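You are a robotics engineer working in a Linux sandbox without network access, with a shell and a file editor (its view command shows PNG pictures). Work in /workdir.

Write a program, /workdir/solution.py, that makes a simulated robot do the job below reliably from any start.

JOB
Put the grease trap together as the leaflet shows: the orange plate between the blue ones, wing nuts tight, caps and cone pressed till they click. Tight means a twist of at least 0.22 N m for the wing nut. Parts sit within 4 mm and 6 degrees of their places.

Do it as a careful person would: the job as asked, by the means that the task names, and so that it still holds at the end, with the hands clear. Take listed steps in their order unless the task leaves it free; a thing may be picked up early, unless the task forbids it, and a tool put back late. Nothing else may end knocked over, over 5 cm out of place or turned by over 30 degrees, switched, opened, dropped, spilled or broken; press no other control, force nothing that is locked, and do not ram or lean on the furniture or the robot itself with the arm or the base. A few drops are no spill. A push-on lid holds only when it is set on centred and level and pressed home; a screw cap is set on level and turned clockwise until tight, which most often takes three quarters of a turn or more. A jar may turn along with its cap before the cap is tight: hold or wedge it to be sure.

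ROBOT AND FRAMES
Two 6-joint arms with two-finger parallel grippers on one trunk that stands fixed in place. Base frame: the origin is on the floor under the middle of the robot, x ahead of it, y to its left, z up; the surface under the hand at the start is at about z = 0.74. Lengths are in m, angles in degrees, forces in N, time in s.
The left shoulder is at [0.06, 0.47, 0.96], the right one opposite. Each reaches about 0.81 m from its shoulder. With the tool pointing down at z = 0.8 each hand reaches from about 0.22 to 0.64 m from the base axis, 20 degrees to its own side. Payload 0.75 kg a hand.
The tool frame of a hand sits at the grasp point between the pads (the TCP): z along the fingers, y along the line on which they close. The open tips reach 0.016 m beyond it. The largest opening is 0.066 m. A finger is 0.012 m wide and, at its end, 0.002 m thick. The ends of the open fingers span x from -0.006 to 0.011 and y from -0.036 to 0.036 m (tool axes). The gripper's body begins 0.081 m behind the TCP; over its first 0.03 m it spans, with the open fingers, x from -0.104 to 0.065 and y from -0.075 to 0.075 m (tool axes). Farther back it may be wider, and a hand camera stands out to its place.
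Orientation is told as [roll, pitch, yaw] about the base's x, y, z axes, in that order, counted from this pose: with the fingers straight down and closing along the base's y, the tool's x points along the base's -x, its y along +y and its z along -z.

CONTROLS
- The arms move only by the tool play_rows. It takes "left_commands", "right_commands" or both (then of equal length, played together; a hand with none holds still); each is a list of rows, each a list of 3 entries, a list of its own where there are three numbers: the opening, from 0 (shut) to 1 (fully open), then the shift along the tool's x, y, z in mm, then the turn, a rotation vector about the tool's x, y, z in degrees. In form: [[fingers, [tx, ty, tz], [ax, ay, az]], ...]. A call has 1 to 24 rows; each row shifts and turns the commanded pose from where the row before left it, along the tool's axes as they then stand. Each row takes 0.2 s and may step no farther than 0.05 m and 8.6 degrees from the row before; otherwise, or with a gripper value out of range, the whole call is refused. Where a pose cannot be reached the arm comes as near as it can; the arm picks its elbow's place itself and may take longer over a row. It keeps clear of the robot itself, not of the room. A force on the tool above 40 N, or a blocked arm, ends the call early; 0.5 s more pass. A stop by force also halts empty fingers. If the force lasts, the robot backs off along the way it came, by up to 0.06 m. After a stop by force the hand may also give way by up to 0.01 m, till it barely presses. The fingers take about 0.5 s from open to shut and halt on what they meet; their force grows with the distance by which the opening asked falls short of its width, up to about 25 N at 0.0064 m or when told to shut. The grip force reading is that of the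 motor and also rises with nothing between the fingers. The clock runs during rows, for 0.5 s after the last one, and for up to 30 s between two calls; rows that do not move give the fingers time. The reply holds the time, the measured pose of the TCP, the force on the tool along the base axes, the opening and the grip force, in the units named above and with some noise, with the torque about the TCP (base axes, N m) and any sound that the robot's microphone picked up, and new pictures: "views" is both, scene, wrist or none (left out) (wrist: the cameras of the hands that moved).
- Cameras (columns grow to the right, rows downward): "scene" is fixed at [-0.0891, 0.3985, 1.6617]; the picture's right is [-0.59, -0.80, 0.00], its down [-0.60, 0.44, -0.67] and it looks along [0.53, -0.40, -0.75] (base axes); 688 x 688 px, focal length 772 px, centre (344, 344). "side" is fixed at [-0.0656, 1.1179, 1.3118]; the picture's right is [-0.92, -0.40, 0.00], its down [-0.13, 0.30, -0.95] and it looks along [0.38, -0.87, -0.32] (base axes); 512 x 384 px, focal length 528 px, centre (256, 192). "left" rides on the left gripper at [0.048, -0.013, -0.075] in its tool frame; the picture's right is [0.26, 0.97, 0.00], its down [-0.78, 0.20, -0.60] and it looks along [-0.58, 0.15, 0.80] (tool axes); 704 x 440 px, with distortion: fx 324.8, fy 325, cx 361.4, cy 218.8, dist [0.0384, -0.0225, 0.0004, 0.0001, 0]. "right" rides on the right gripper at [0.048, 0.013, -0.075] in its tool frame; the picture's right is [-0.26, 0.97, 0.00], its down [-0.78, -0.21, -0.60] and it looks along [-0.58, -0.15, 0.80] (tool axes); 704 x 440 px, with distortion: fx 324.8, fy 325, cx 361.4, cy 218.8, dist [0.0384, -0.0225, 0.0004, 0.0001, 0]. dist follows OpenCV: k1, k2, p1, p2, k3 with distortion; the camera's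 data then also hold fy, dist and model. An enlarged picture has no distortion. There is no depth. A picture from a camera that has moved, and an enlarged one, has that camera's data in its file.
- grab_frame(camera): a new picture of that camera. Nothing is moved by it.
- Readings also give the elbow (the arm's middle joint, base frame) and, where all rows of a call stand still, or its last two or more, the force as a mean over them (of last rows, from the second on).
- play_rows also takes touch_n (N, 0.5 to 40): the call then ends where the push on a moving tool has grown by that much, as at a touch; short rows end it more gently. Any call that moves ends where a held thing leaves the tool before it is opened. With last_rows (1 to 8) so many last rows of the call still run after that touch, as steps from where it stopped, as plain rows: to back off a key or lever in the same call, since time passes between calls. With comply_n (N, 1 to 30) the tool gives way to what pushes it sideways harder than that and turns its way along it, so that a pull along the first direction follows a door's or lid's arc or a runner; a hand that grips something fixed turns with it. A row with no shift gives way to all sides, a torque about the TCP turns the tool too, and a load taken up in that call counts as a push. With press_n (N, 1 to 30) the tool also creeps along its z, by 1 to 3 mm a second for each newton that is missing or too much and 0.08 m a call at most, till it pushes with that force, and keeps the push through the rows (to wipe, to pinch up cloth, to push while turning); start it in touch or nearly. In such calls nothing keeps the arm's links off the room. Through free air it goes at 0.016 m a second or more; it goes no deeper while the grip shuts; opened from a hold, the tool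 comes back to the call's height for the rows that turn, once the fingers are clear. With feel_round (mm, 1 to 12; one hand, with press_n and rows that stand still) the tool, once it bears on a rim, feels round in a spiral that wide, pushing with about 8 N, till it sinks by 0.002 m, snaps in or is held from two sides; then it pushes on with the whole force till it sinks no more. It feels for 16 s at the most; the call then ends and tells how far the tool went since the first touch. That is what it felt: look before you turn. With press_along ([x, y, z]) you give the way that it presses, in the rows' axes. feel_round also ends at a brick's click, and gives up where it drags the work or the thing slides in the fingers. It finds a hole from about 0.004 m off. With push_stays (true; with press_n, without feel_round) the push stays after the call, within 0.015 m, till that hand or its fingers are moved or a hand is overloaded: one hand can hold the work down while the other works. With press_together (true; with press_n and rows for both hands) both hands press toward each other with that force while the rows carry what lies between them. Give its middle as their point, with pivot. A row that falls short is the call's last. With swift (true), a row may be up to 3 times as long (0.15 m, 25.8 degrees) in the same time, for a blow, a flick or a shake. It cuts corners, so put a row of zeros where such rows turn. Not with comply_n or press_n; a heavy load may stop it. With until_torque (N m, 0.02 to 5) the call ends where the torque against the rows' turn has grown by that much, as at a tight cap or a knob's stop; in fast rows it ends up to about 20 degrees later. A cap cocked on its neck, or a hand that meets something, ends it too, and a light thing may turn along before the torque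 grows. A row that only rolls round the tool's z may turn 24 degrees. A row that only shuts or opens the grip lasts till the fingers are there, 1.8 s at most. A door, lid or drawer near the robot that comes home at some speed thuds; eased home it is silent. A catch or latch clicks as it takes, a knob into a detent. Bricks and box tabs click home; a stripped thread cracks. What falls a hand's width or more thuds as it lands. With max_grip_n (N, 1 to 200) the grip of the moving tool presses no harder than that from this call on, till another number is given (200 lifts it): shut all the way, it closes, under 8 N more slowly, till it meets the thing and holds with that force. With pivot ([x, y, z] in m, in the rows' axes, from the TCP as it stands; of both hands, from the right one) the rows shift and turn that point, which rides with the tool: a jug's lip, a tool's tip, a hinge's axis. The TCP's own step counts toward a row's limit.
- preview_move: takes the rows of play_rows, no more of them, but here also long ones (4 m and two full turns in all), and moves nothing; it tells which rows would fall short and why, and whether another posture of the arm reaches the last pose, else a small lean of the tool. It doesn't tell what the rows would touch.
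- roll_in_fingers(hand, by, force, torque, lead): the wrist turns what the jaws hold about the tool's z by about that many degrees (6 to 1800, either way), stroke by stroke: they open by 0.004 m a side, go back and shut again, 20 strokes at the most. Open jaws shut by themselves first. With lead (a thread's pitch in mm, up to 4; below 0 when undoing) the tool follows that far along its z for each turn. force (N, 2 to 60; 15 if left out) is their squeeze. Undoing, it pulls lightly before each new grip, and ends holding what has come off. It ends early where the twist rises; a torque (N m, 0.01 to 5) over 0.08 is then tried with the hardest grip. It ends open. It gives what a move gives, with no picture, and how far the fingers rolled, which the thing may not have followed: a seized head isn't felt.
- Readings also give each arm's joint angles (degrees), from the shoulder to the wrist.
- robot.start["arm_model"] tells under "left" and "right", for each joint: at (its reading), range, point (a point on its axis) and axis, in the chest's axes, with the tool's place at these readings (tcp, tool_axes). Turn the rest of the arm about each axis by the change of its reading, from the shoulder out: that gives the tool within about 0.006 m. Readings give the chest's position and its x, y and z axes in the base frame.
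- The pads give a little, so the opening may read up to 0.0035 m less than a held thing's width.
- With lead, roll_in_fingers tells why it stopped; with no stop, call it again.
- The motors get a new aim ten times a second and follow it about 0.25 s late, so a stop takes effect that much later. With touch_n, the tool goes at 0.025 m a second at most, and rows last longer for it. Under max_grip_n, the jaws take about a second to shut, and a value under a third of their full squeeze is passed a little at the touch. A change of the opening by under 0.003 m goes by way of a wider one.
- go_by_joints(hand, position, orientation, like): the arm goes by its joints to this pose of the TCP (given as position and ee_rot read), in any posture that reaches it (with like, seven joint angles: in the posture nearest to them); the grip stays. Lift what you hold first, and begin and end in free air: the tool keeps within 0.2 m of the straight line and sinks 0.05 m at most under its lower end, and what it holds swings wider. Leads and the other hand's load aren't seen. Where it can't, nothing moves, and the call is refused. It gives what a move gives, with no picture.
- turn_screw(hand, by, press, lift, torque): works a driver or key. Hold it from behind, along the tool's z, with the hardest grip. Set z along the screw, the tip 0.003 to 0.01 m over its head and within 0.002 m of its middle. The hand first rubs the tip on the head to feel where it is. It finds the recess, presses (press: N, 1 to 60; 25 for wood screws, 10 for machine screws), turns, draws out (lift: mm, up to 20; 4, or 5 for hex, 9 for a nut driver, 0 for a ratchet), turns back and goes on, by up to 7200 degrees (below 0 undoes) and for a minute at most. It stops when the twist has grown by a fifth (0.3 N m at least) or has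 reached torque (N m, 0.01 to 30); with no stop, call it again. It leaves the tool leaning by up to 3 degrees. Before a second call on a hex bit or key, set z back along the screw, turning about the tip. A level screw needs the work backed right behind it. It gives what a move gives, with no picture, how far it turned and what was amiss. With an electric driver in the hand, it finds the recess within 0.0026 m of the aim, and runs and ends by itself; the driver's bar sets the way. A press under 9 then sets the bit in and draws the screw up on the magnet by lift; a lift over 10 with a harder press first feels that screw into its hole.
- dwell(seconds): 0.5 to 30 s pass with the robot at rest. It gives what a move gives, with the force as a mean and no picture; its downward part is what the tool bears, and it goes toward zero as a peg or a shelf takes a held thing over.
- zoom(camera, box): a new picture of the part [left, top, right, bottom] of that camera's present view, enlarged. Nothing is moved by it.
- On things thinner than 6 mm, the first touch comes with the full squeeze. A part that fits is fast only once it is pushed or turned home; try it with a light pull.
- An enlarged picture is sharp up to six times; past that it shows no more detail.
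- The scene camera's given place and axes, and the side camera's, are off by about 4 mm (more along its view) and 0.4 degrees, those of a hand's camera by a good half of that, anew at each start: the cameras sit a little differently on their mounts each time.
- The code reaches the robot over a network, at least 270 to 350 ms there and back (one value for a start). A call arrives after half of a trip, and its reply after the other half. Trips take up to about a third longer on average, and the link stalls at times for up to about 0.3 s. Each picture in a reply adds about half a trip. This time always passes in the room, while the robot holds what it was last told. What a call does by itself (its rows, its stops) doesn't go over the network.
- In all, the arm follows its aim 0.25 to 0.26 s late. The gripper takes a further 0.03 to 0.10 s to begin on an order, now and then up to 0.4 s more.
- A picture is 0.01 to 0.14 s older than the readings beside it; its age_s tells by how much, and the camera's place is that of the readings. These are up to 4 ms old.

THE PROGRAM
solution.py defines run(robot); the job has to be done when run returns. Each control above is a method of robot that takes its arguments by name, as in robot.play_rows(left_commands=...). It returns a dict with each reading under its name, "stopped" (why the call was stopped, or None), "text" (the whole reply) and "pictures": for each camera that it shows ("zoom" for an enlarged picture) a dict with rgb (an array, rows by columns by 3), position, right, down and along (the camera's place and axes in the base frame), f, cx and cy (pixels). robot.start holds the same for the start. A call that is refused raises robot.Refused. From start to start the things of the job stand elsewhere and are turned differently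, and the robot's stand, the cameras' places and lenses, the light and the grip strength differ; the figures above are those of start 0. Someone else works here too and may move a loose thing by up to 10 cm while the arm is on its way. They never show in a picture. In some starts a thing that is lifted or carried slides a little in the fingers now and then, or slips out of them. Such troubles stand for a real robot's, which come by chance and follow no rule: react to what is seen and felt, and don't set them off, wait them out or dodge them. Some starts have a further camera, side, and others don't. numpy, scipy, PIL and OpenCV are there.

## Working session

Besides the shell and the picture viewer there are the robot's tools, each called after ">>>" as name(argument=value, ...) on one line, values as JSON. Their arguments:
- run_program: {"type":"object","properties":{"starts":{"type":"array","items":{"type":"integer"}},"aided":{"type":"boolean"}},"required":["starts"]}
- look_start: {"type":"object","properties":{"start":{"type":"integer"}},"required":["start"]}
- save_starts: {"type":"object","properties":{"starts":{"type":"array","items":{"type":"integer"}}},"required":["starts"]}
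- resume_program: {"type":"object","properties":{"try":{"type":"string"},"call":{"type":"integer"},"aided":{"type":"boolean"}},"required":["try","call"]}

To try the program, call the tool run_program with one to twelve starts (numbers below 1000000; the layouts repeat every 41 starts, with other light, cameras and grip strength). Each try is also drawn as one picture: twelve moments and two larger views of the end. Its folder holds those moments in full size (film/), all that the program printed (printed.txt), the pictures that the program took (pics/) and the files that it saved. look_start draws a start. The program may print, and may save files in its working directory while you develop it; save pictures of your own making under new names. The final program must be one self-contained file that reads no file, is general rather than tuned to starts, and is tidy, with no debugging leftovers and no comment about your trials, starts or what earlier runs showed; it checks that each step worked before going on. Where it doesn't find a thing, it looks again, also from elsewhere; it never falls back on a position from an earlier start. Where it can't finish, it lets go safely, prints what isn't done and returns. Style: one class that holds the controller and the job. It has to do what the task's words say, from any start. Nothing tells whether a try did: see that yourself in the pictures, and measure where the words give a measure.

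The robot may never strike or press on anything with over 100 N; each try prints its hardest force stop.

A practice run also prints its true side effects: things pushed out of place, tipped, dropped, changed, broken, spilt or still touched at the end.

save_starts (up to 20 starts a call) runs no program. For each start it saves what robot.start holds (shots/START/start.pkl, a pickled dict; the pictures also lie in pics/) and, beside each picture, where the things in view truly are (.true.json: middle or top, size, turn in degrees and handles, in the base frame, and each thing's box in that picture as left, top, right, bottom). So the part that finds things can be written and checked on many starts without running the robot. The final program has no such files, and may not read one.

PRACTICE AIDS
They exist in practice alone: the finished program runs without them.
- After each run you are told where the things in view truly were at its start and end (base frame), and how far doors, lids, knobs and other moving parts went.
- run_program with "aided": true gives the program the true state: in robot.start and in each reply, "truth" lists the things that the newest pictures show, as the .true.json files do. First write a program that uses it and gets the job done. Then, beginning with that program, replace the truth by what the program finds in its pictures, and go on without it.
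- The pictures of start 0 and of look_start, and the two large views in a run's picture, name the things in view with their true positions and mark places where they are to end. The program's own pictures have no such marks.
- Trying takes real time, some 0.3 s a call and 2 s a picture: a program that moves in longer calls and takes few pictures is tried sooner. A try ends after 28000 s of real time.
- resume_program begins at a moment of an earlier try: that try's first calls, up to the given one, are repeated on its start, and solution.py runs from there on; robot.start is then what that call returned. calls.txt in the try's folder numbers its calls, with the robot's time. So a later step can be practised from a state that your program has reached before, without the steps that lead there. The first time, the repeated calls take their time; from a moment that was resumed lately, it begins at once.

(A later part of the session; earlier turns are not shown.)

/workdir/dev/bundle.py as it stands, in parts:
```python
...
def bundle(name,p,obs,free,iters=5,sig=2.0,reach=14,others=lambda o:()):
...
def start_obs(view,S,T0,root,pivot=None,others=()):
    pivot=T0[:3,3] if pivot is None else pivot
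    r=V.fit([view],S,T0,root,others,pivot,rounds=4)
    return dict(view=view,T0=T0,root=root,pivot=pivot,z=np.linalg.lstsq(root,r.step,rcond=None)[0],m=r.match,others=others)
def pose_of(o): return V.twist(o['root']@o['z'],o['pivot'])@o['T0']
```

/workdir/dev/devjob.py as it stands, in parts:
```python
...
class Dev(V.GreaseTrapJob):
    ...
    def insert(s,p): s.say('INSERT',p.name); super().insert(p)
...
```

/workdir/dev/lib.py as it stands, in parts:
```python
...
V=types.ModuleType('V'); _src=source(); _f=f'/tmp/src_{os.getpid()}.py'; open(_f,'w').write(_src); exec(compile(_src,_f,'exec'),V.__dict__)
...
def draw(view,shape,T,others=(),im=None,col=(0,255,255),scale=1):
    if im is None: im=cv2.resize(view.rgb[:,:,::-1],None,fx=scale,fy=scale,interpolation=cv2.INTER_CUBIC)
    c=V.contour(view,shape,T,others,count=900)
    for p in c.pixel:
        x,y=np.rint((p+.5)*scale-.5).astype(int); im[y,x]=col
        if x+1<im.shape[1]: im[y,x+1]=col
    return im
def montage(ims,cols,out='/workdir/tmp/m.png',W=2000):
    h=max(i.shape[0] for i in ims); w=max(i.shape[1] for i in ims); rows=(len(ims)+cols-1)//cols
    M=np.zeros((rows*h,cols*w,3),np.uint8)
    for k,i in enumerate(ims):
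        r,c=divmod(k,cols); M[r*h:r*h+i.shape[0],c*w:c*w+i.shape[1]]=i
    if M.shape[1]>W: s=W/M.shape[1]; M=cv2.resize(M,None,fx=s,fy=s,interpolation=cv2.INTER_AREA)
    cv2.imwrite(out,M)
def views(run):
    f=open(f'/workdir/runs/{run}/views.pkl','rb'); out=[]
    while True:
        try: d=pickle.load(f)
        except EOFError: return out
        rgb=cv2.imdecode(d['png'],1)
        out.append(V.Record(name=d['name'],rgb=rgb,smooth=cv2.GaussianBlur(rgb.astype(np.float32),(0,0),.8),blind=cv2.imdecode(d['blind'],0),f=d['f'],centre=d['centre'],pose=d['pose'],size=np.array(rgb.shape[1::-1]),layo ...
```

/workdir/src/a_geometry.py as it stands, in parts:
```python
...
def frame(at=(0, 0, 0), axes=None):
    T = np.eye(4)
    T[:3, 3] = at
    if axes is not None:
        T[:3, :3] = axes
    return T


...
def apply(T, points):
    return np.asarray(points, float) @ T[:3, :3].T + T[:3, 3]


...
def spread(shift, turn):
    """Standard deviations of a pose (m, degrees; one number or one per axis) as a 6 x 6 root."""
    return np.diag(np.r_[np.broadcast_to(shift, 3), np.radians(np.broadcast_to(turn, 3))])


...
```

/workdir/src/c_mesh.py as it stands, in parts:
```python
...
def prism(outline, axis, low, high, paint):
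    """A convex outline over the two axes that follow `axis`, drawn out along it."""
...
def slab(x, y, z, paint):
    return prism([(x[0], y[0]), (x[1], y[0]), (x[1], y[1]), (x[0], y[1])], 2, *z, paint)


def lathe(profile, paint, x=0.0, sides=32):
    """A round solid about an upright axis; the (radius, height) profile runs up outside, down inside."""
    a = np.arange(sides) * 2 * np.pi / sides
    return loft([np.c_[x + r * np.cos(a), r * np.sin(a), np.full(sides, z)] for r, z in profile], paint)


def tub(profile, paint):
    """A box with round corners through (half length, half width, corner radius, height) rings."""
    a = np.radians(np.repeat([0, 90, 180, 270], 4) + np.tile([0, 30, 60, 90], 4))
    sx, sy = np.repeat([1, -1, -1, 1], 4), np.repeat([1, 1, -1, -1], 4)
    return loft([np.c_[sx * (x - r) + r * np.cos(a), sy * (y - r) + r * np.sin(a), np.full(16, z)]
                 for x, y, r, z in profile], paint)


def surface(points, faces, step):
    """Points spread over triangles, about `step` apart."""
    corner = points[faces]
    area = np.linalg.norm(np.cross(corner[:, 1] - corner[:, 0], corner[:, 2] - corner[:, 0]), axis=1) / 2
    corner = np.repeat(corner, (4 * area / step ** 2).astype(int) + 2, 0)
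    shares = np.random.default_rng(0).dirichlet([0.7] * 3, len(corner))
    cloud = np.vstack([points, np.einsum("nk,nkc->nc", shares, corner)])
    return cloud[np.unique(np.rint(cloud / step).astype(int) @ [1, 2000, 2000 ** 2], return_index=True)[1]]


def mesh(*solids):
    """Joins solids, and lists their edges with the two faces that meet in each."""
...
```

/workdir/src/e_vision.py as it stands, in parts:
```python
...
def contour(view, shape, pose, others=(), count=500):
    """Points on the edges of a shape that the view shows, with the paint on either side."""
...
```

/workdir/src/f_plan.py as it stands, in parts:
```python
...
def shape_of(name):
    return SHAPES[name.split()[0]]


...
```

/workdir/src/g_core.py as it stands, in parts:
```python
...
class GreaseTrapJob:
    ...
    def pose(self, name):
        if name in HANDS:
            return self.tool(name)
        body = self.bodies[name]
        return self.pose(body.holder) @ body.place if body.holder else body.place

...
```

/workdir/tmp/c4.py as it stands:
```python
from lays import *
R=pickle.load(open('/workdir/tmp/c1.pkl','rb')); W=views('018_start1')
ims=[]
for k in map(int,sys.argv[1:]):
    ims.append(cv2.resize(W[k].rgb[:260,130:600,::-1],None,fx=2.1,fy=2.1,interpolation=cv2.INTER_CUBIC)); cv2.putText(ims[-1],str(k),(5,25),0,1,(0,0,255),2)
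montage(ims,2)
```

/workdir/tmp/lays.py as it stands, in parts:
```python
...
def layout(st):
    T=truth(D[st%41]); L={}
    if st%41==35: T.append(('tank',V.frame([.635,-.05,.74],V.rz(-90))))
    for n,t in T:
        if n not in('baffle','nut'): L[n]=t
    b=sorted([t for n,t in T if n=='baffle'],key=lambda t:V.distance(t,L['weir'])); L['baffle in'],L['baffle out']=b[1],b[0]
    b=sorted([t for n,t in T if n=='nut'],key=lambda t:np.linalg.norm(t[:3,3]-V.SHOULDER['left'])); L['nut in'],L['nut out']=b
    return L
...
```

View /workdir/tmp/m.png

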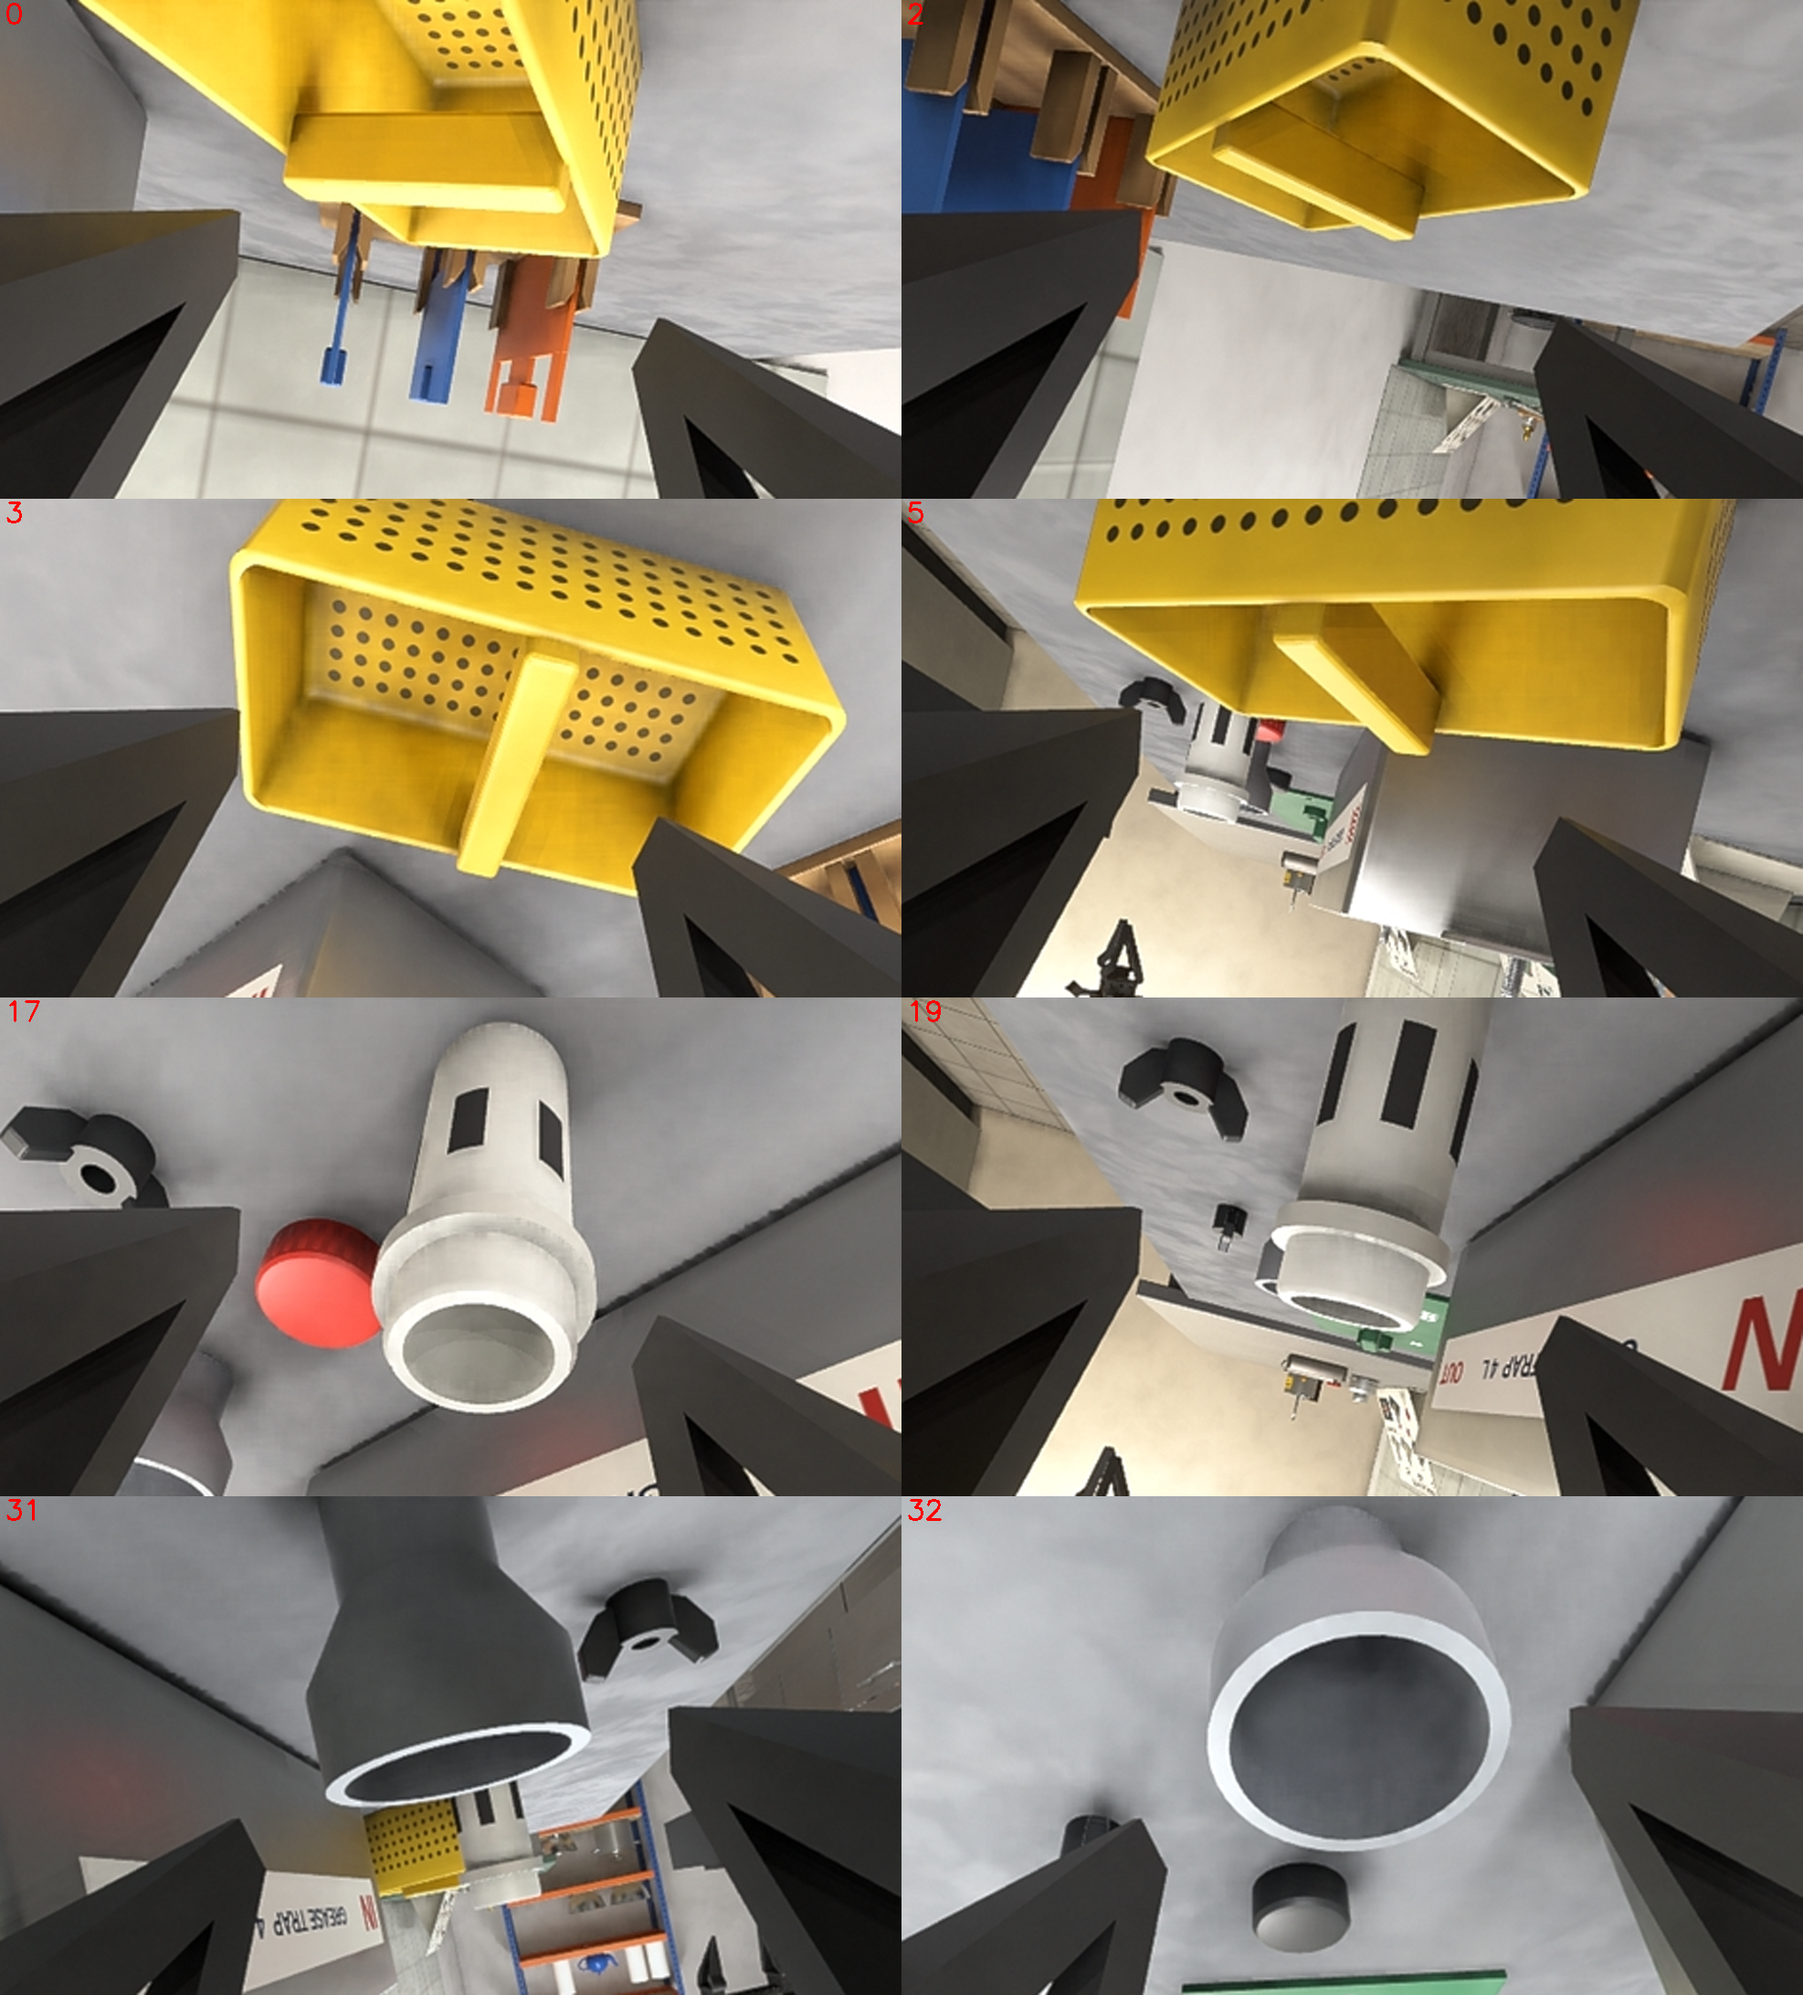

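```bash
cd /workdir; python3 - <<'E'
p='/workdir/src/c_mesh.py'; s=open(p).read()
s=s.replace('''def surface(points''','''def rounded(x, y, corner, z, radius, angles):
    """Rings for a tub's edge that is rounded about this height, at angles counted up from the outside."""
    return [(x - inset, y - inset, max(corner - inset, 0.1), z + radius * math.sin(a))
            for a in np.radians(angles) for inset in [radius * (1 - math.cos(a))]]


def block(x, y, z, radius, paint):
    """A box with round edges."""
    return tub(rounded(x, y, radius, z[0] + radius, radius, (-90, -60, -30, 0))
               + rounded(x, y, radius, z[1] - radius, radius, (0, 30, 60, 90)), paint)


def surface(points''')
open(p,'w').write(s)
E
cat > dev/shapes.py <<'E'
# parametric models for measuring
P0=dict(
 tank=dict(cr=4,hx=134,hy=75,wall=3,H=118.7,fl=9.5,fx=167.8,fy=29.8,f0=116,fz=119,sx=152,sr=3.4,sz=137.4,s1=-45,s2=5,s3=55,gap=2.3,rt=8.5,ry=65,rz=115.2,rc=108.6,top=5.9,kx=98,ko=21,kc=18.8,ki=16.4,kz=31,lx=115,l0=56.4,l1=92.7,ez=44.5,e0=40.6,ey=59.5,pr=15,pz=31.5,px=163,b0=1),
 lid=dict(hx=168,hy=77,t=4,sx=152,hr=5,vx=98,vo=13,vi=8.5,vz=15.5,ix=-93,io=20.2,ic=18,ii=16.5,iz=17.5,h=35,hw=7,hz=32.5,hr2=1.5),
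 basket=dict(hx=36,hy=69,H=60,wall=3,r=5,fl=3,hw=6,hz=68,hb=48,hx2=34,rr=1.5,b=1.5),
 baffle=dict(t=1.5,hy=70.7,H=105,b=25,ly=57,tt=6,ty=21,t0=85,t1=105.5,rr=1.5),
 weir=dict(t=1.5,hy=70.6,H=105,n=70,ly=56.6,ny=20,tt=6,ty=21,t0=85,t1=105.5,rr=1.5),
 pipe=dict(r=16,R=19.6,z0=68,z1=73,rt=16,ri=12.4,H=85,ch=1.2),
 cap=dict(r=20.4,H=16.8,c=1.2),
 vent=dict(r=18.1,H=17.5,c=1.9),
 cone=dict(r=15.8,z0=24.4,z1=37.5,R=26,H=56,Ri=22.5,ri=12),
 nut=dict(r=9.5,H=15,ri=4.2,t=2.7,z0=2,w0=8.5,z1=12.6,w1=20.8,z2=22,w2=20.5,z3=23.8,w3=15.4,z4=14,w4=6.9),
 rack=dict(hx=80,hy=75,t=7.5,g=2,pt=8,y0=52,y1=74,H=54.5,d=55,zc=48,top=5),
)
def build(V,name,p):
    p=V.Record(**p); S=V.STEEL; np=V.np; up=(0,36,72,108,144,180)
    if name=='tank':
        ix,iy=p.hx-p.wall,p.hy-p.wall; w=p.wall/2
        s=[V.tub([(p.hx-p.b0,p.hy-p.b0,p.cr-1,0),(p.hx,p.hy,p.cr,p.b0)]+V.rounded(p.hx,p.hy,p.cr,p.H-w,w,up)+[(ix,iy,1,p.fl)],S)]
        for k in(-1,1):
            s+=[V.slab((k*p.hx,k*p.fx),(-p.fy,p.fy),(p.f0,p.fz),S),V.lathe([(p.sr,p.fz),(p.sr,p.sz-1),(p.sr-1,p.sz)],S,k*p.sx,12),V.slab((-ix,p.s1-p.rt),(k*p.ey,k*iy),(p.e0,p.ez),S)]
            for x in(p.s1,p.s2,p.s3):
                for m in(-1,1):
                    s.append(V.prism([(p.fl,x+m*p.gap),(p.rc,x+m*p.gap),(p.rz,x+m*p.top),(p.rz,x+m*p.rt),(p.fl,x+m*p.rt)],1,k*p.ry,k*iy,S))
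        s.append(V.lathe([(p.ko,p.fl),(p.ko,p.kz),(p.kc,p.kz),(p.ki,p.kz-p.kc+p.ki),(p.ki,p.fl+.5)],V.WHITE,p.kx))
        s.append(V.slab((-p.lx,p.lx),(-p.hy-.1,-p.hy+1),(p.l0,p.l1),V.PAPER))
        a=V.np.arange(20)*V.np.pi/10
        s.append(V.prism(V.np.c_[p.pr*V.np.cos(a),p.pz+p.pr*V.np.sin(a)],0,p.hx,p.px,S))
    if name=='lid':
        G=V.GREEN
        s=[V.slab((-p.hx,p.hx),(-p.hy,p.hy),(0,p.t),G),V.block(p.h,p.hw,(p.t-1.6,p.hz),p.hr2,G),V.lathe([(p.vo,p.t),(p.vo,p.vz),(p.vi,p.vz),(p.vi,p.t+.1)],G,p.vx),V.lathe([(p.io,p.t),(p.io,p.iz),(p.ic,p.iz),(p.ii,p.iz-p.ic+p.ii),(p.ii,p.t+.1)],G,p.ix)]
        s+=[V.lathe([(p.hr,1),(p.hr,p.t+.1)],V.NOTHING,k*p.sx,16) for k in(-1,1)]
    if name=='basket':
        s=[V.tub(V.rounded(p.hx,p.hy,p.r,p.b,p.b,(-90,-60,-30,0))+V.rounded(p.hx,p.hy,p.r,p.H-p.wall/2,p.wall/2,up)+[(p.hx-p.wall,p.hy-p.wall,2,p.fl)],V.YELLOW),V.block(p.hx2,p.hw,(p.hb,p.hz),p.rr,V.YELLOW)]
    if name=='baffle':
        B=V.BLUE; t=(-p.t,p.t)
        s=[V.slab(t,(-p.hy,p.hy),(p.b,p.H),B),V.slab(t,(-p.hy,-p.ly),(0,p.b),B),V.slab(t,(p.ly,p.hy),(0,p.b),B),V.block(p.tt,p.ty,(p.t0,p.t1),p.rr,B)]
    if name=='weir':
        B=V.ORANGE; t=(-p.t,p.t)
        s=[V.slab(t,(-p.hy,p.hy),(0,p.n),B),V.slab(t,(-p.hy,-p.ly),(p.n,p.H),B),V.slab(t,(p.ly,p.hy),(p.n,p.H),B),V.slab(t,(-p.ny,p.ny),(p.n,p.t0+1),B),V.block(p.tt,p.ty,(p.t0,p.t1),p.rr,B)]
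    if name=='pipe': s=[V.lathe([(p.r-1.2,0),(p.r,1.2),(p.r,p.z0),(p.R,p.z0),(p.R,p.z1),(p.rt,p.z1),(p.rt,p.H-p.ch),(p.rt-p.ch,p.H),(p.ri,p.H),(p.ri,1)],V.WHITE)]
    if name=='cap': s=[V.lathe([(p.r,0),(p.r,p.H-p.c),(p.r-p.c,p.H)],V.RED)]
    if name=='vent': s=[V.lathe([(p.r,0),(p.r,p.H-p.c),(p.r-p.c,p.H)],V.BLACK)]
    if name=='cone': s=[V.lathe([(p.r-1.2,0),(p.r,1.2),(p.r,p.z0),(p.R,p.z1),(p.R,p.H),(p.Ri,p.H),(p.Ri,p.z1+1),(p.ri,p.z0),(p.ri,1)],V.GREY)]
    if name=='nut':
        s=[V.lathe([(p.r,0),(p.r,p.H),(p.ri,p.H),(p.ri,1)],V.BLACK,sides=24)]
        s+=[V.prism([(p.z0,k*p.w0),(p.z1,k*p.w1),(p.z2,k*p.w2),(p.z3,k*p.w3),(p.z4,k*p.w4)],1,-p.t,p.t,V.BLACK) for k in(-1,1)]
    if name=='rack':
        s=[V.slab((-p.hx,p.hx),(-p.hy,p.hy),(0,p.t),V.WOOD)]
        s+=[V.prism([(p.t,x+m*p.g),(p.zc,x+m*p.g),(p.H,x+m*p.top),(p.H,x+m*p.pt),(p.t,x+m*p.pt)],1,k*p.y0,k*p.y1,V.WOOD) for x in(-p.d,0,p.d) for m in(-1,1) for k in(-1,1)]
    keep=V.surface,V.cKDTree; V.surface=lambda *a:None; V.cKDTree=lambda *a:None
    m=V.mesh(*s); V.surface,V.cKDTree=keep
    return m
E
cat > tmp/c5.py <<'E'
from lays import *; import shapes,bundle as B
R=pickle.load(open('/workdir/tmp/c1.pkl','rb')); W=views('018_start1'); L=layout(1); L['rack']=V.frame([.657,.241,.74],V.rz(-90))
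FIX=dict(tank=['fx'],lid=['hx'],basket=['hy'],baffle=['hy'],weir=['hy'],pipe=['R'],cap=['r'],vent=['r'],cone=['R'],nut=['r'],rack=['hx'])
def one(name):
    p=shapes.P0[name]; S=shapes.build(V,name,p); obs=[]
    for k,(r,v) in enumerate(zip(R,W)):
        v.pose=r['cam']; Lk=dict(L)
        if k>0: Lk['basket']=V.frame([.441,.197,.74],V.rz(124))
        if k>33: Lk['vent']=V.frame([.481,-.247,.74])
        for n,T in Lk.items():
            if n.split()[0]!=name: continue
            if np.linalg.norm(T[:3,3]-v.pose[:3,3])>.2+S.radius*1.2: continue
            oth=[(V.shape_of(m),U) for m,U in Lk.items() if m!=n]
            if len(V.contour(v,S,T,oth).at)<60: continue
            o=B.start_obs(v,S,T,V.spread([.004,.004,.001] if name=='basket' and k<6 else .0012,[.3,.3,3] if name=='basket' else [.3,.3,.7]),V.apply(T,S.middle),oth); o['k']=k
            if o['m']>.35: obs.append(o)
    p=B.bundle(name,p,obs,[k for k in p if k not in FIX[name]],iters=4,sig=1.5,reach=10)
    S=shapes.build(V,name,p); obs.sort(key=lambda o:np.linalg.norm(o['view'].pose[:3,3]-o['pivot']))
    montage([draw(o['view'],S,B.pose_of(o),o['others'],col=(255,0,255)) for o in obs[:9]],3,f'/workdir/tmp/b_{name}.png',2112)
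    print('   ',[(o['k'],round(o['m'],2)) for o in obs],flush=True)
from multiprocessing import Pool
Pool(2).map(one,sys.argv[1:],1)
E
OMP_NUM_THREADS=1 timeout 560 python3 tmp/c5.py tank basket lid baffle weir pipe cap vent cone nut rack | sed 's/np.float[0-9]*//g'
```

```text
basket 8 match 0.82 hx=35.91 H=58.80 wall=4.09 r=5.86 fl=5.81? hw=6.28 hz=67.35? hb=49.76? hx2=33.55 rr=2.15? b=3.12?
    [(0, (0.73)), (4, (0.81)), (5, (0.87)), (1, (0.76)), (3, (0.79)), (2, (0.83)), (16, (0.89)), (14, (0.86))]
lid 9 match 0.7 hy=76.98 t=4.67 sx=149.82 hr=3.53 vx=97.92 vo=13.20 vi=8.48 vz=15.96 ix=-92.54 io=20.22 ic=16.56 ii=16.50 iz=19.76 h=35.37 hw=7.67 hz=35.12 hr2=4.76?
    [(42, (0.58)), (38, (0.74)), (40, (0.67)), (39, (0.54)), (43, (0.71)), (41, (0.72)), (34, (0.69)), (36, (0.81)), (37, (0.8))]
tank 24 match 0.82 cr=4.28? hx=134.15 hy=74.72 wall=2.54 H=118.46 fl=8.78 fy=29.70 f0=117.90 fz=118.07 sx=151.94 sr=3.88 sz=136.94 s1=-45.17 s2=4.85 s3=54.82 gap=2.38 rt=8.46 ry=65.11 rz=114.21 rc=107.32? top=6.03 kx=98.14 ko=17.51 kc=21.02 ki=16.83 kz=31.24? lx=114.78 l0=56.23 l1=92.39 ez=43.28? e0=43.18? ey=57.99 pr=14.41 pz=30.42? px=163.21? b0=0.39
    [(20, (0.76)), (22, (0.84)), (44, (0.81)), (45, (0.75)), (48, (0.8)), (46, (0.79)), (16, (0.95)), (47, (0.77)), (21, (0.86)), (11, (0.72)), (15, (0.91)), (17, (0.83)), (12, (0.84)), (27, (0.95)), (19, (0.88)), (23, (0.75)), (28, (0.88)), (31, (0.78)), (14, (0.9)), (33, (0.88)), (36, (0.77)), (10, (0.85)), (35, (0.71)), (3, (0.79))]
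weir 7 match 0.78 t=1.48 H=105.05? n=70.15? ly=56.47 ny=19.98 tt=5.80 ty=20.92 t0=85.36? t1=105.68? rr=1.75?
    [(13, (0.76)), (9, (0.85)), (6, (0.54)), (8, (0.76)), (10, (0.81)), (7, (0.87)), (11, (0.85))]
baffle 13 match 0.83 t=1.49 H=104.87? b=25.21? ly=53.85? tt=6.49 ty=21.12 t0=84.33? t1=105.61? rr=3.13?
    [(13, (0.84)), (10, (0.82)), (10, (0.88)), (11, (0.86)), (7, (0.77)), (8, (0.75)), (6, (0.92)), (13, (0.81)), (11, (0.86)), (8, (0.74)), (12, (0.84)), (9, (0.8)), (12, (0.93))]
cap 11 match 0.85 H=14.96 c=0.01
    [(26, (0.79)), (23, (0.82)), (29, (0.85)), (22, (0.79)), (21, (0.85)), (28, (0.9)), (27, (0.89)), (25, (0.89)), (30, (0.85)), (17, (0.86)), (18, (0.86))]
vent 4 match 0.82 H=15.05 c=-0.04
    [(35, (0.63)), (37, (0.89)), (36, (0.89)), (33, (0.87))]
pipe 10 match 0.68 r=15.41 z0=68.33 z1=73.09 rt=15.43 ri=12.49 H=85.44 ch=0.10
    [(23, (0.63)), (16, (0.68)), (17, (0.68)), (15, (0.74)), (14, (0.75)), (18, (0.67)), (19, (0.63)), (26, (0.56)), (27, (0.73)), (21, (0.75))]
nut 14 match 0.82 H=14.88 ri=4.20 t=2.69 z0=-0.02 w0=9.16 z1=12.76 w1=20.74 z2=21.74 w2=20.54 z3=23.49 w3=14.93 z4=14.58 w4=7.55
    [(23, (0.77)), (37, (0.69)), (29, (0.79)), (24, (0.84)), (26, (0.81)), (28, (0.85)), (27, (0.78)), (22, (0.79)), (25, (0.82)), (35, (0.88)), (34, (0.91)), (17, (0.83)), (20, (0.89)), (31, (0.83))]
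cone 14 match 0.87 r=15.86 z0=21.83 z1=38.03 H=56.08 Ri=22.38 ri=12.00?
    [(25, (0.85)), (21, (0.92)), (31, (0.91)), (32, (0.83)), (33, (0.93)), (24, (0.97)), (23, (0.77)), (30, (0.85)), (27, (0.83)), (36, (0.84)), (29, (0.93)), (34, (0.84)), (22, (0.89)), (28, (0.82))]
rack 9 match 0.82 hy=75.00 t=7.24 g=2.02 pt=8.16 y0=52.15 y1=73.94 H=54.57 d=55.13 zc=46.90? top=5.69
    [(13, (0.9)), (10, (0.72)), (11, (0.86)), (8, (0.75)), (6, (0.78)), (9, (0.85)), (12, (0.83)), (5, (0.82)), (1, (0.9))]
```

```bash
cd /workdir; python3 tmp/c4.py 38 39 40 41 42 43 22 23; cp tmp/m.png tmp/m1.png; python3 - <<'E'
import sys; sys.path.insert(0,'tmp')
from lays import *
W=views('018_start1'); montage([W[k].rgb[:,:,::-1] for k in (44,45,46,47,48,20)],2,'/workdir/tmp/m2.png')
E
```

```text
(no output)
```

View /workdir/tmp/m1.png

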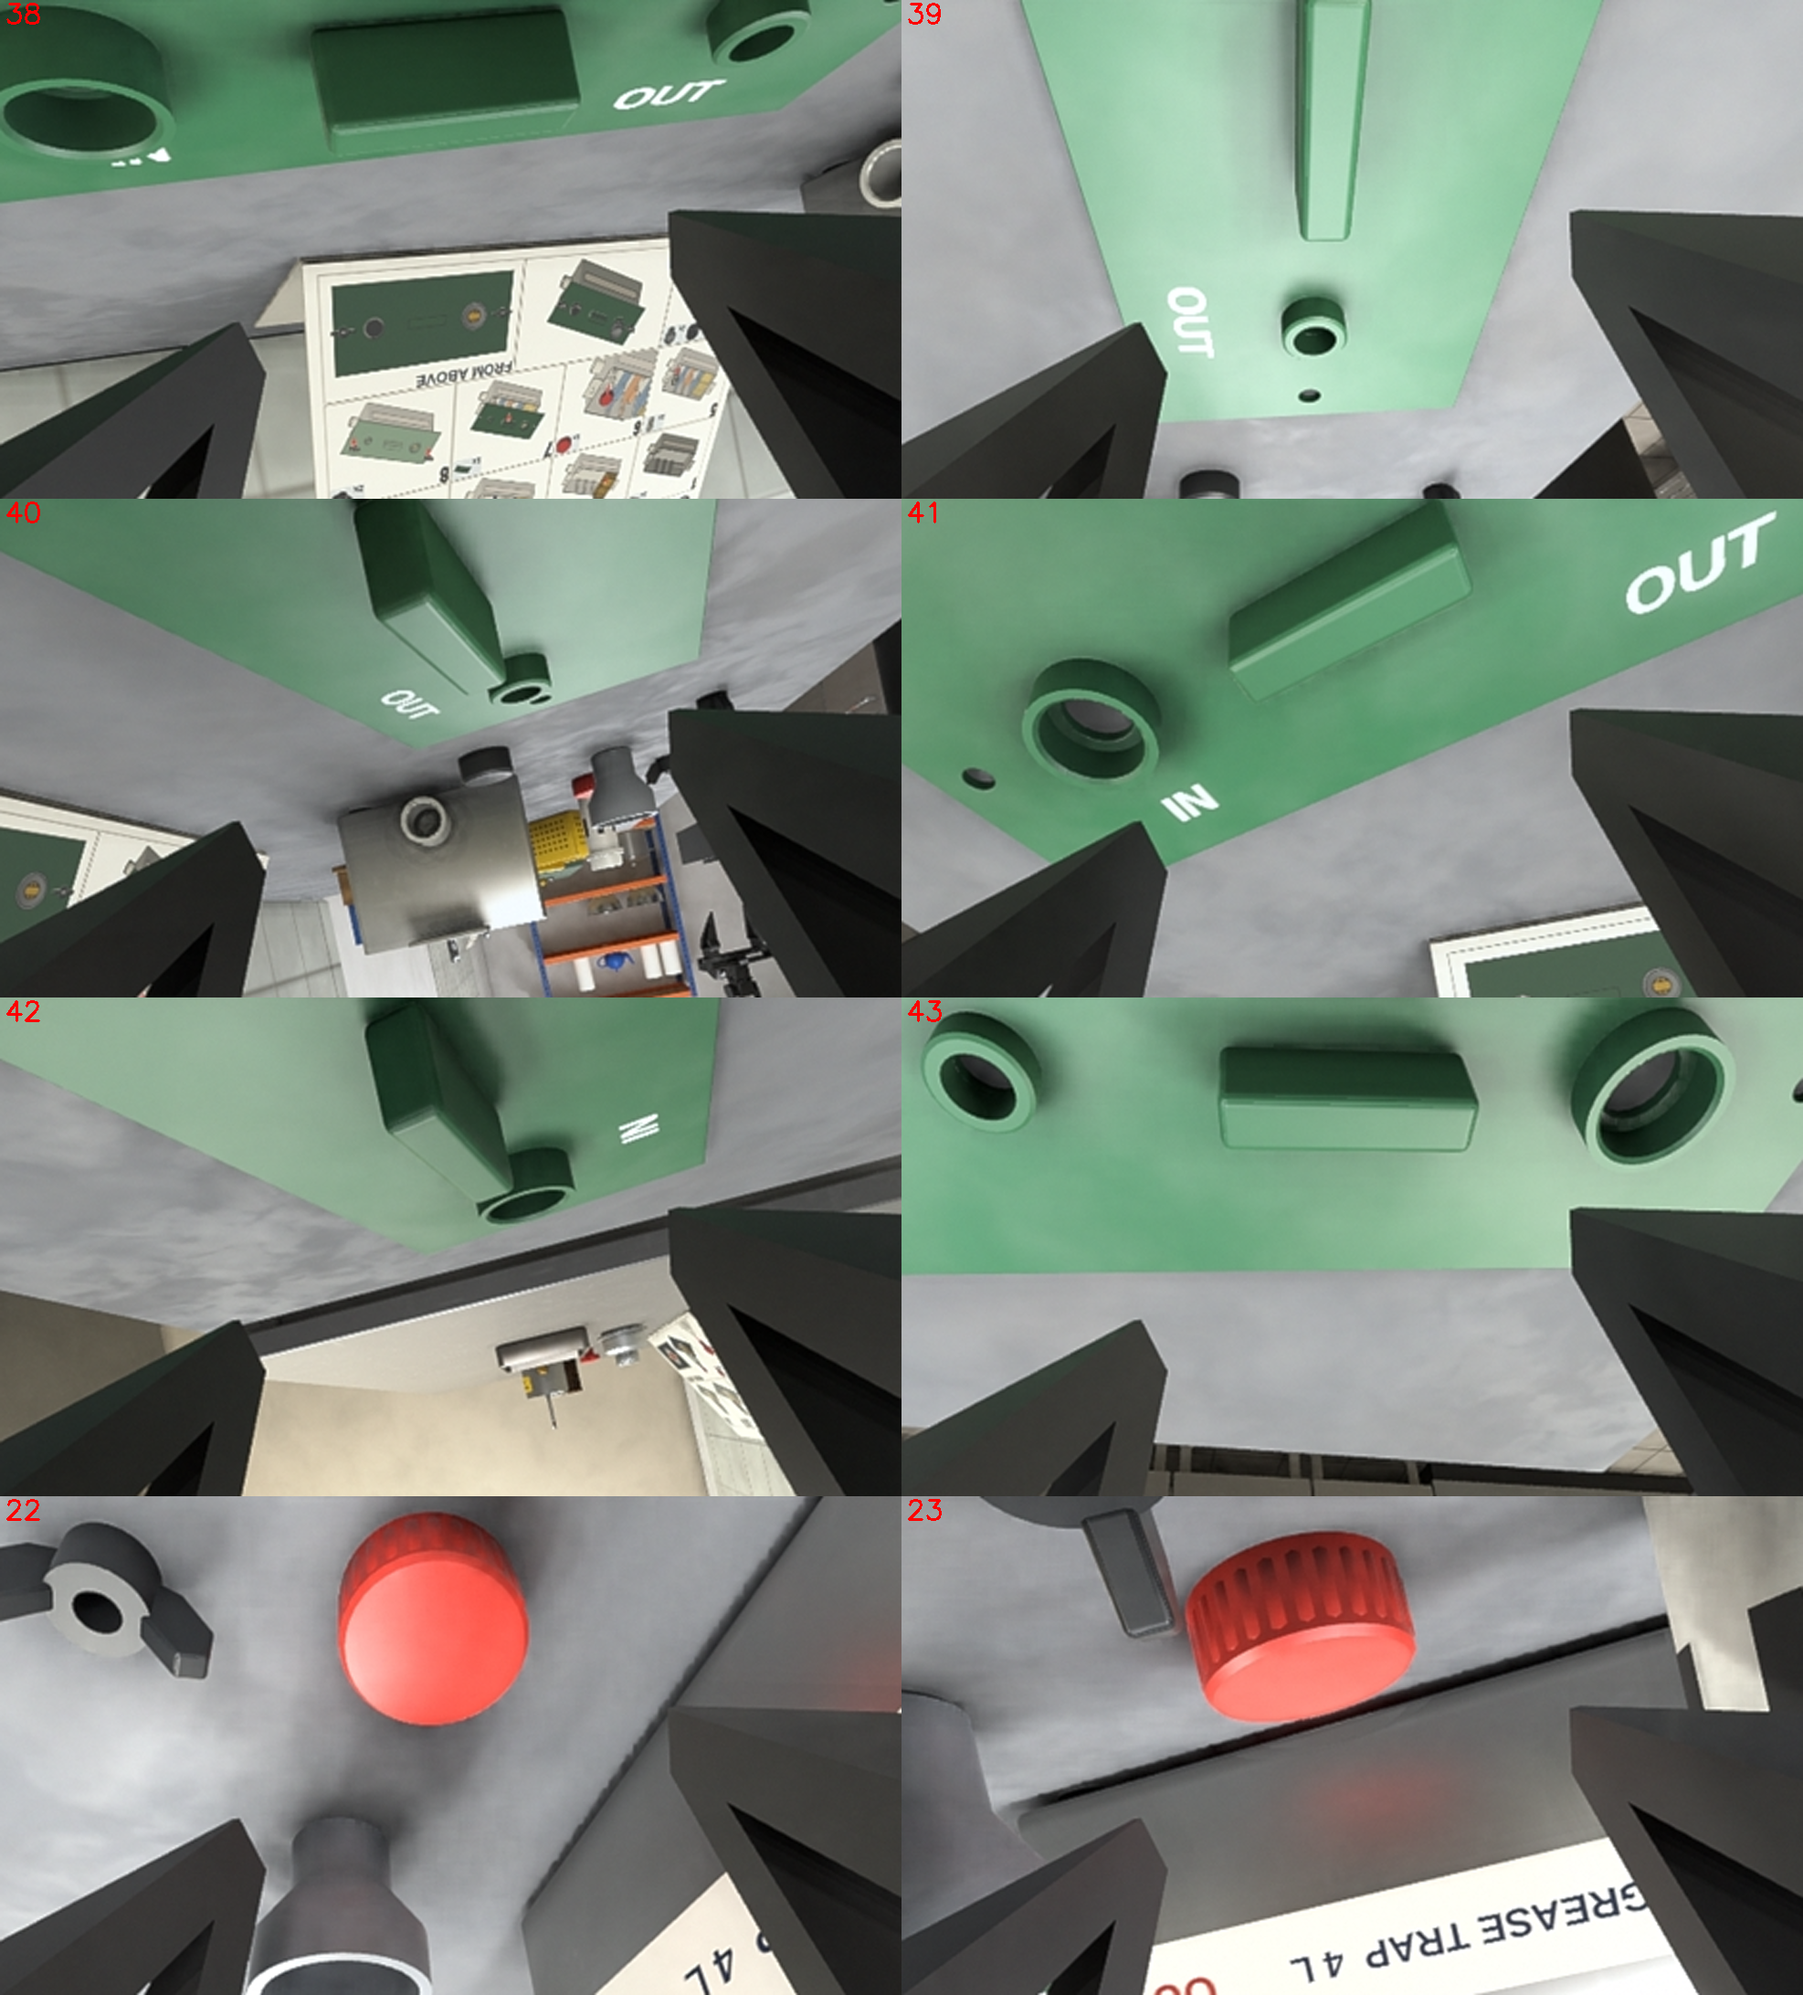

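View /workdir/tmp/m2.png

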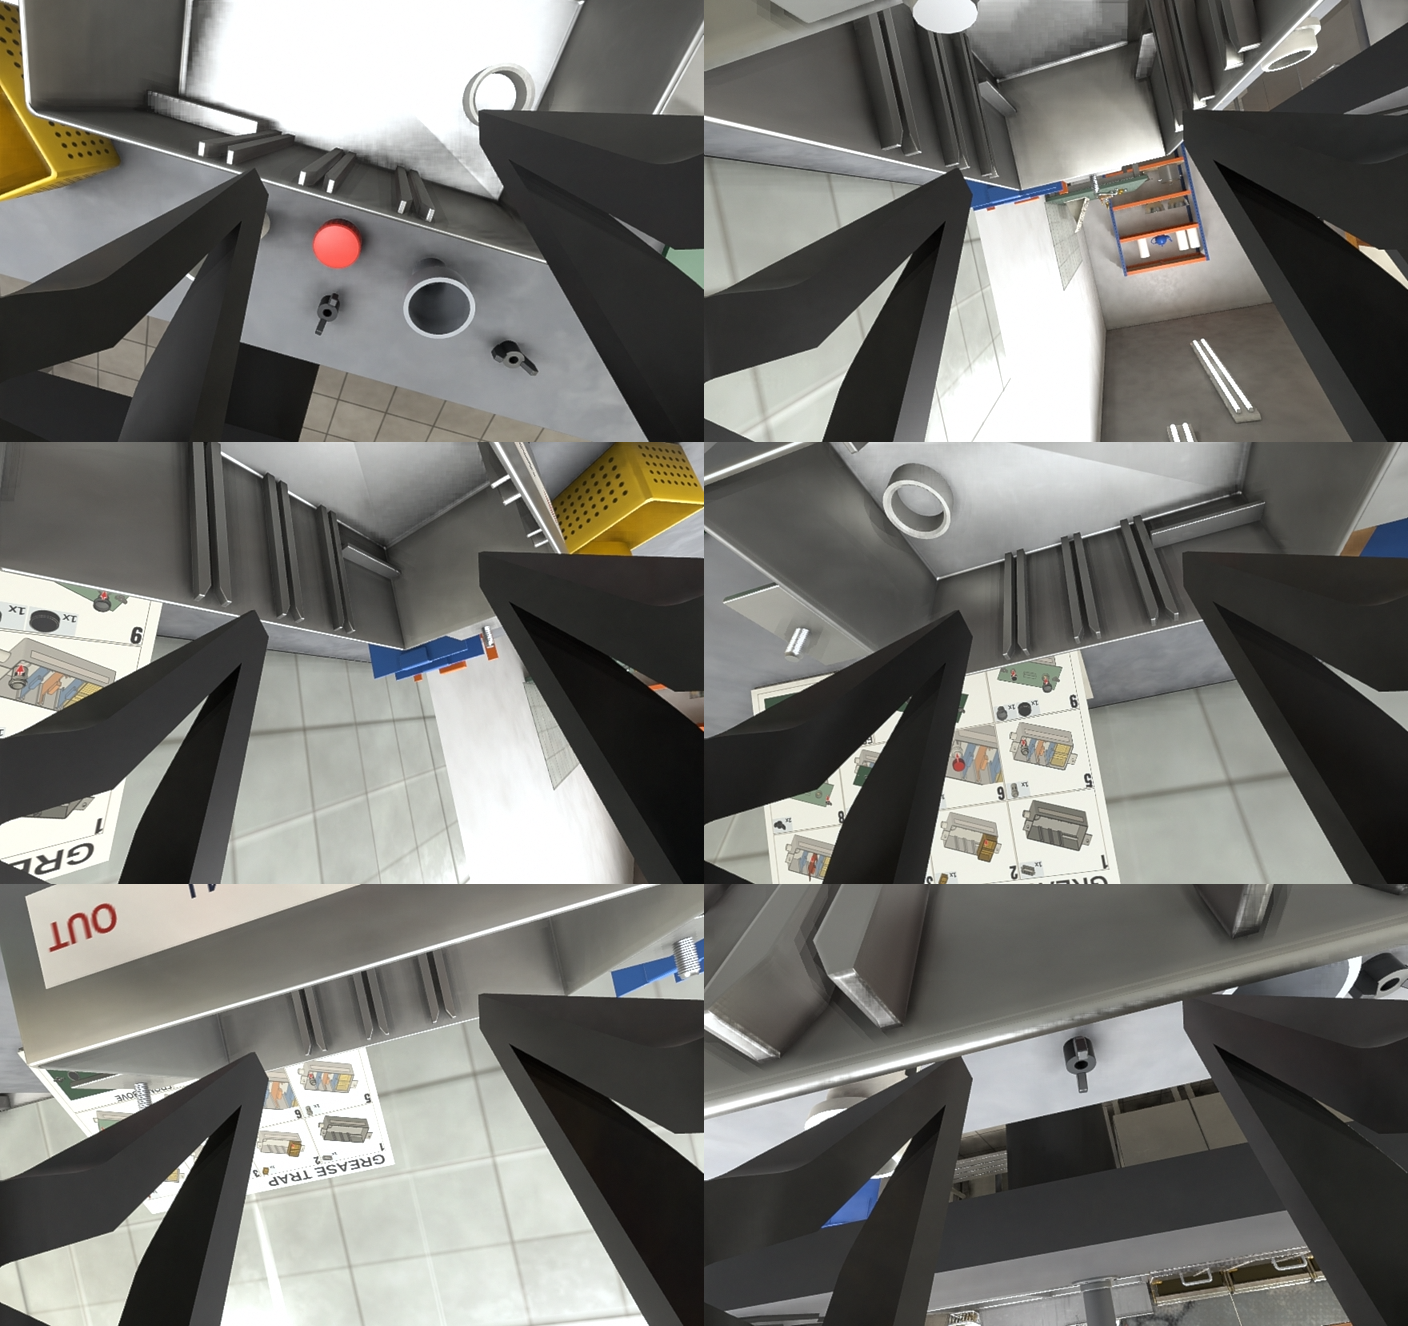

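```bash
cd /workdir; python3 - <<'E'
p='/workdir/dev/shapes.py'; s=open(p).read()
s=s.replace("V.lathe([(p.io,p.t),(p.io,p.iz),(p.ic,p.iz),(p.ii,p.iz-p.ic+p.ii),(p.ii,p.t+.1)],G,p.ix)]","V.lathe([(p.io,p.t),(p.io,p.iz),(p.ii,p.iz),(p.ii,p.t+.1)],G,p.ix)]").replace("io=20.2,ic=18,","io=20.2,")
s=s.replace("V.block(p.h,p.hw,(p.t-1.6,p.hz),p.hr2,G)","V.tub([(p.h,p.hw,2,p.t),(p.h,p.hw,2,p.hs),(p.h-2.2,p.hw-2.2,.1,p.hz)],G)").replace("hz=32.5,hr2=1.5","hz=32.7,hs=31.2")
s=s.replace("V.lathe([(p.hr,1),(p.hr,p.t+.1)],V.NOTHING,k*p.sx,16)","V.lathe([(p.hr,p.t),(p.hr,p.t+.05)],V.BLACK,k*p.sx,16)")
s=s.replace("(p.kc,p.kz),(p.ki,p.kz-p.kc+p.ki),","(p.ki,p.kz),").replace("kc=18.8,","")
open(p,'w').write(s)
E
sed -i "s/lid=\['hx'\]/lid=['hx','hz']/; s/tank=\['fx'\]/tank=['fx','f0','e0']/" tmp/c5.py; OMP_NUM_THREADS=1 timeout 560 python3 tmp/c5.py tank lid | sed 's/np.float[0-9]*//g'
```

```text
lid 9 match 0.69 hy=76.89 t=4.69 sx=150.42 hr=4.17 vx=97.86 vo=13.18 vi=8.55 vz=16.23 ix=-92.44 io=20.13 ii=16.53 iz=20.03 h=34.78 hw=6.75 hs=31.93
    [(42, (0.54)), (38, (0.7)), (40, (0.68)), (39, (0.62)), (43, (0.69)), (41, (0.73)), (34, (0.69)), (36, (0.78)), (37, (0.77))]
tank 24 match 0.81 cr=5.00? hx=134.26 hy=74.89 wall=2.54 H=116.96 fl=7.13 fy=29.74 fz=116.36 sx=151.57 sr=3.42 sz=135.44 s1=-45.16 s2=4.88 s3=55.00 gap=2.39 rt=8.48 ry=65.20 rz=112.73 rc=105.94? top=6.05 kx=98.00 ko=20.98 ki=16.53 kz=28.33? lx=114.68 l0=55.09 l1=91.05 ez=41.56? ey=58.33 pr=14.94 pz=29.11? px=162.55? b0=-0.48
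    [(20, (0.76)), (22, (0.84)), (44, (0.81)), (45, (0.73)), (48, (0.81)), (46, (0.78)), (16, (0.94)), (47, (0.76)), (21, (0.88)), (11, (0.71)), (15, (0.9)), (17, (0.84)), (12, (0.82)), (27, (0.96)), (19, (0.9)), (23, (0.69)), (28, (0.83)), (31, (0.77)), (14, (0.89)), (33, (0.88)), (36, (0.76)), (10, (0.78)), (35, (0.71)), (3, (0.78))]
```

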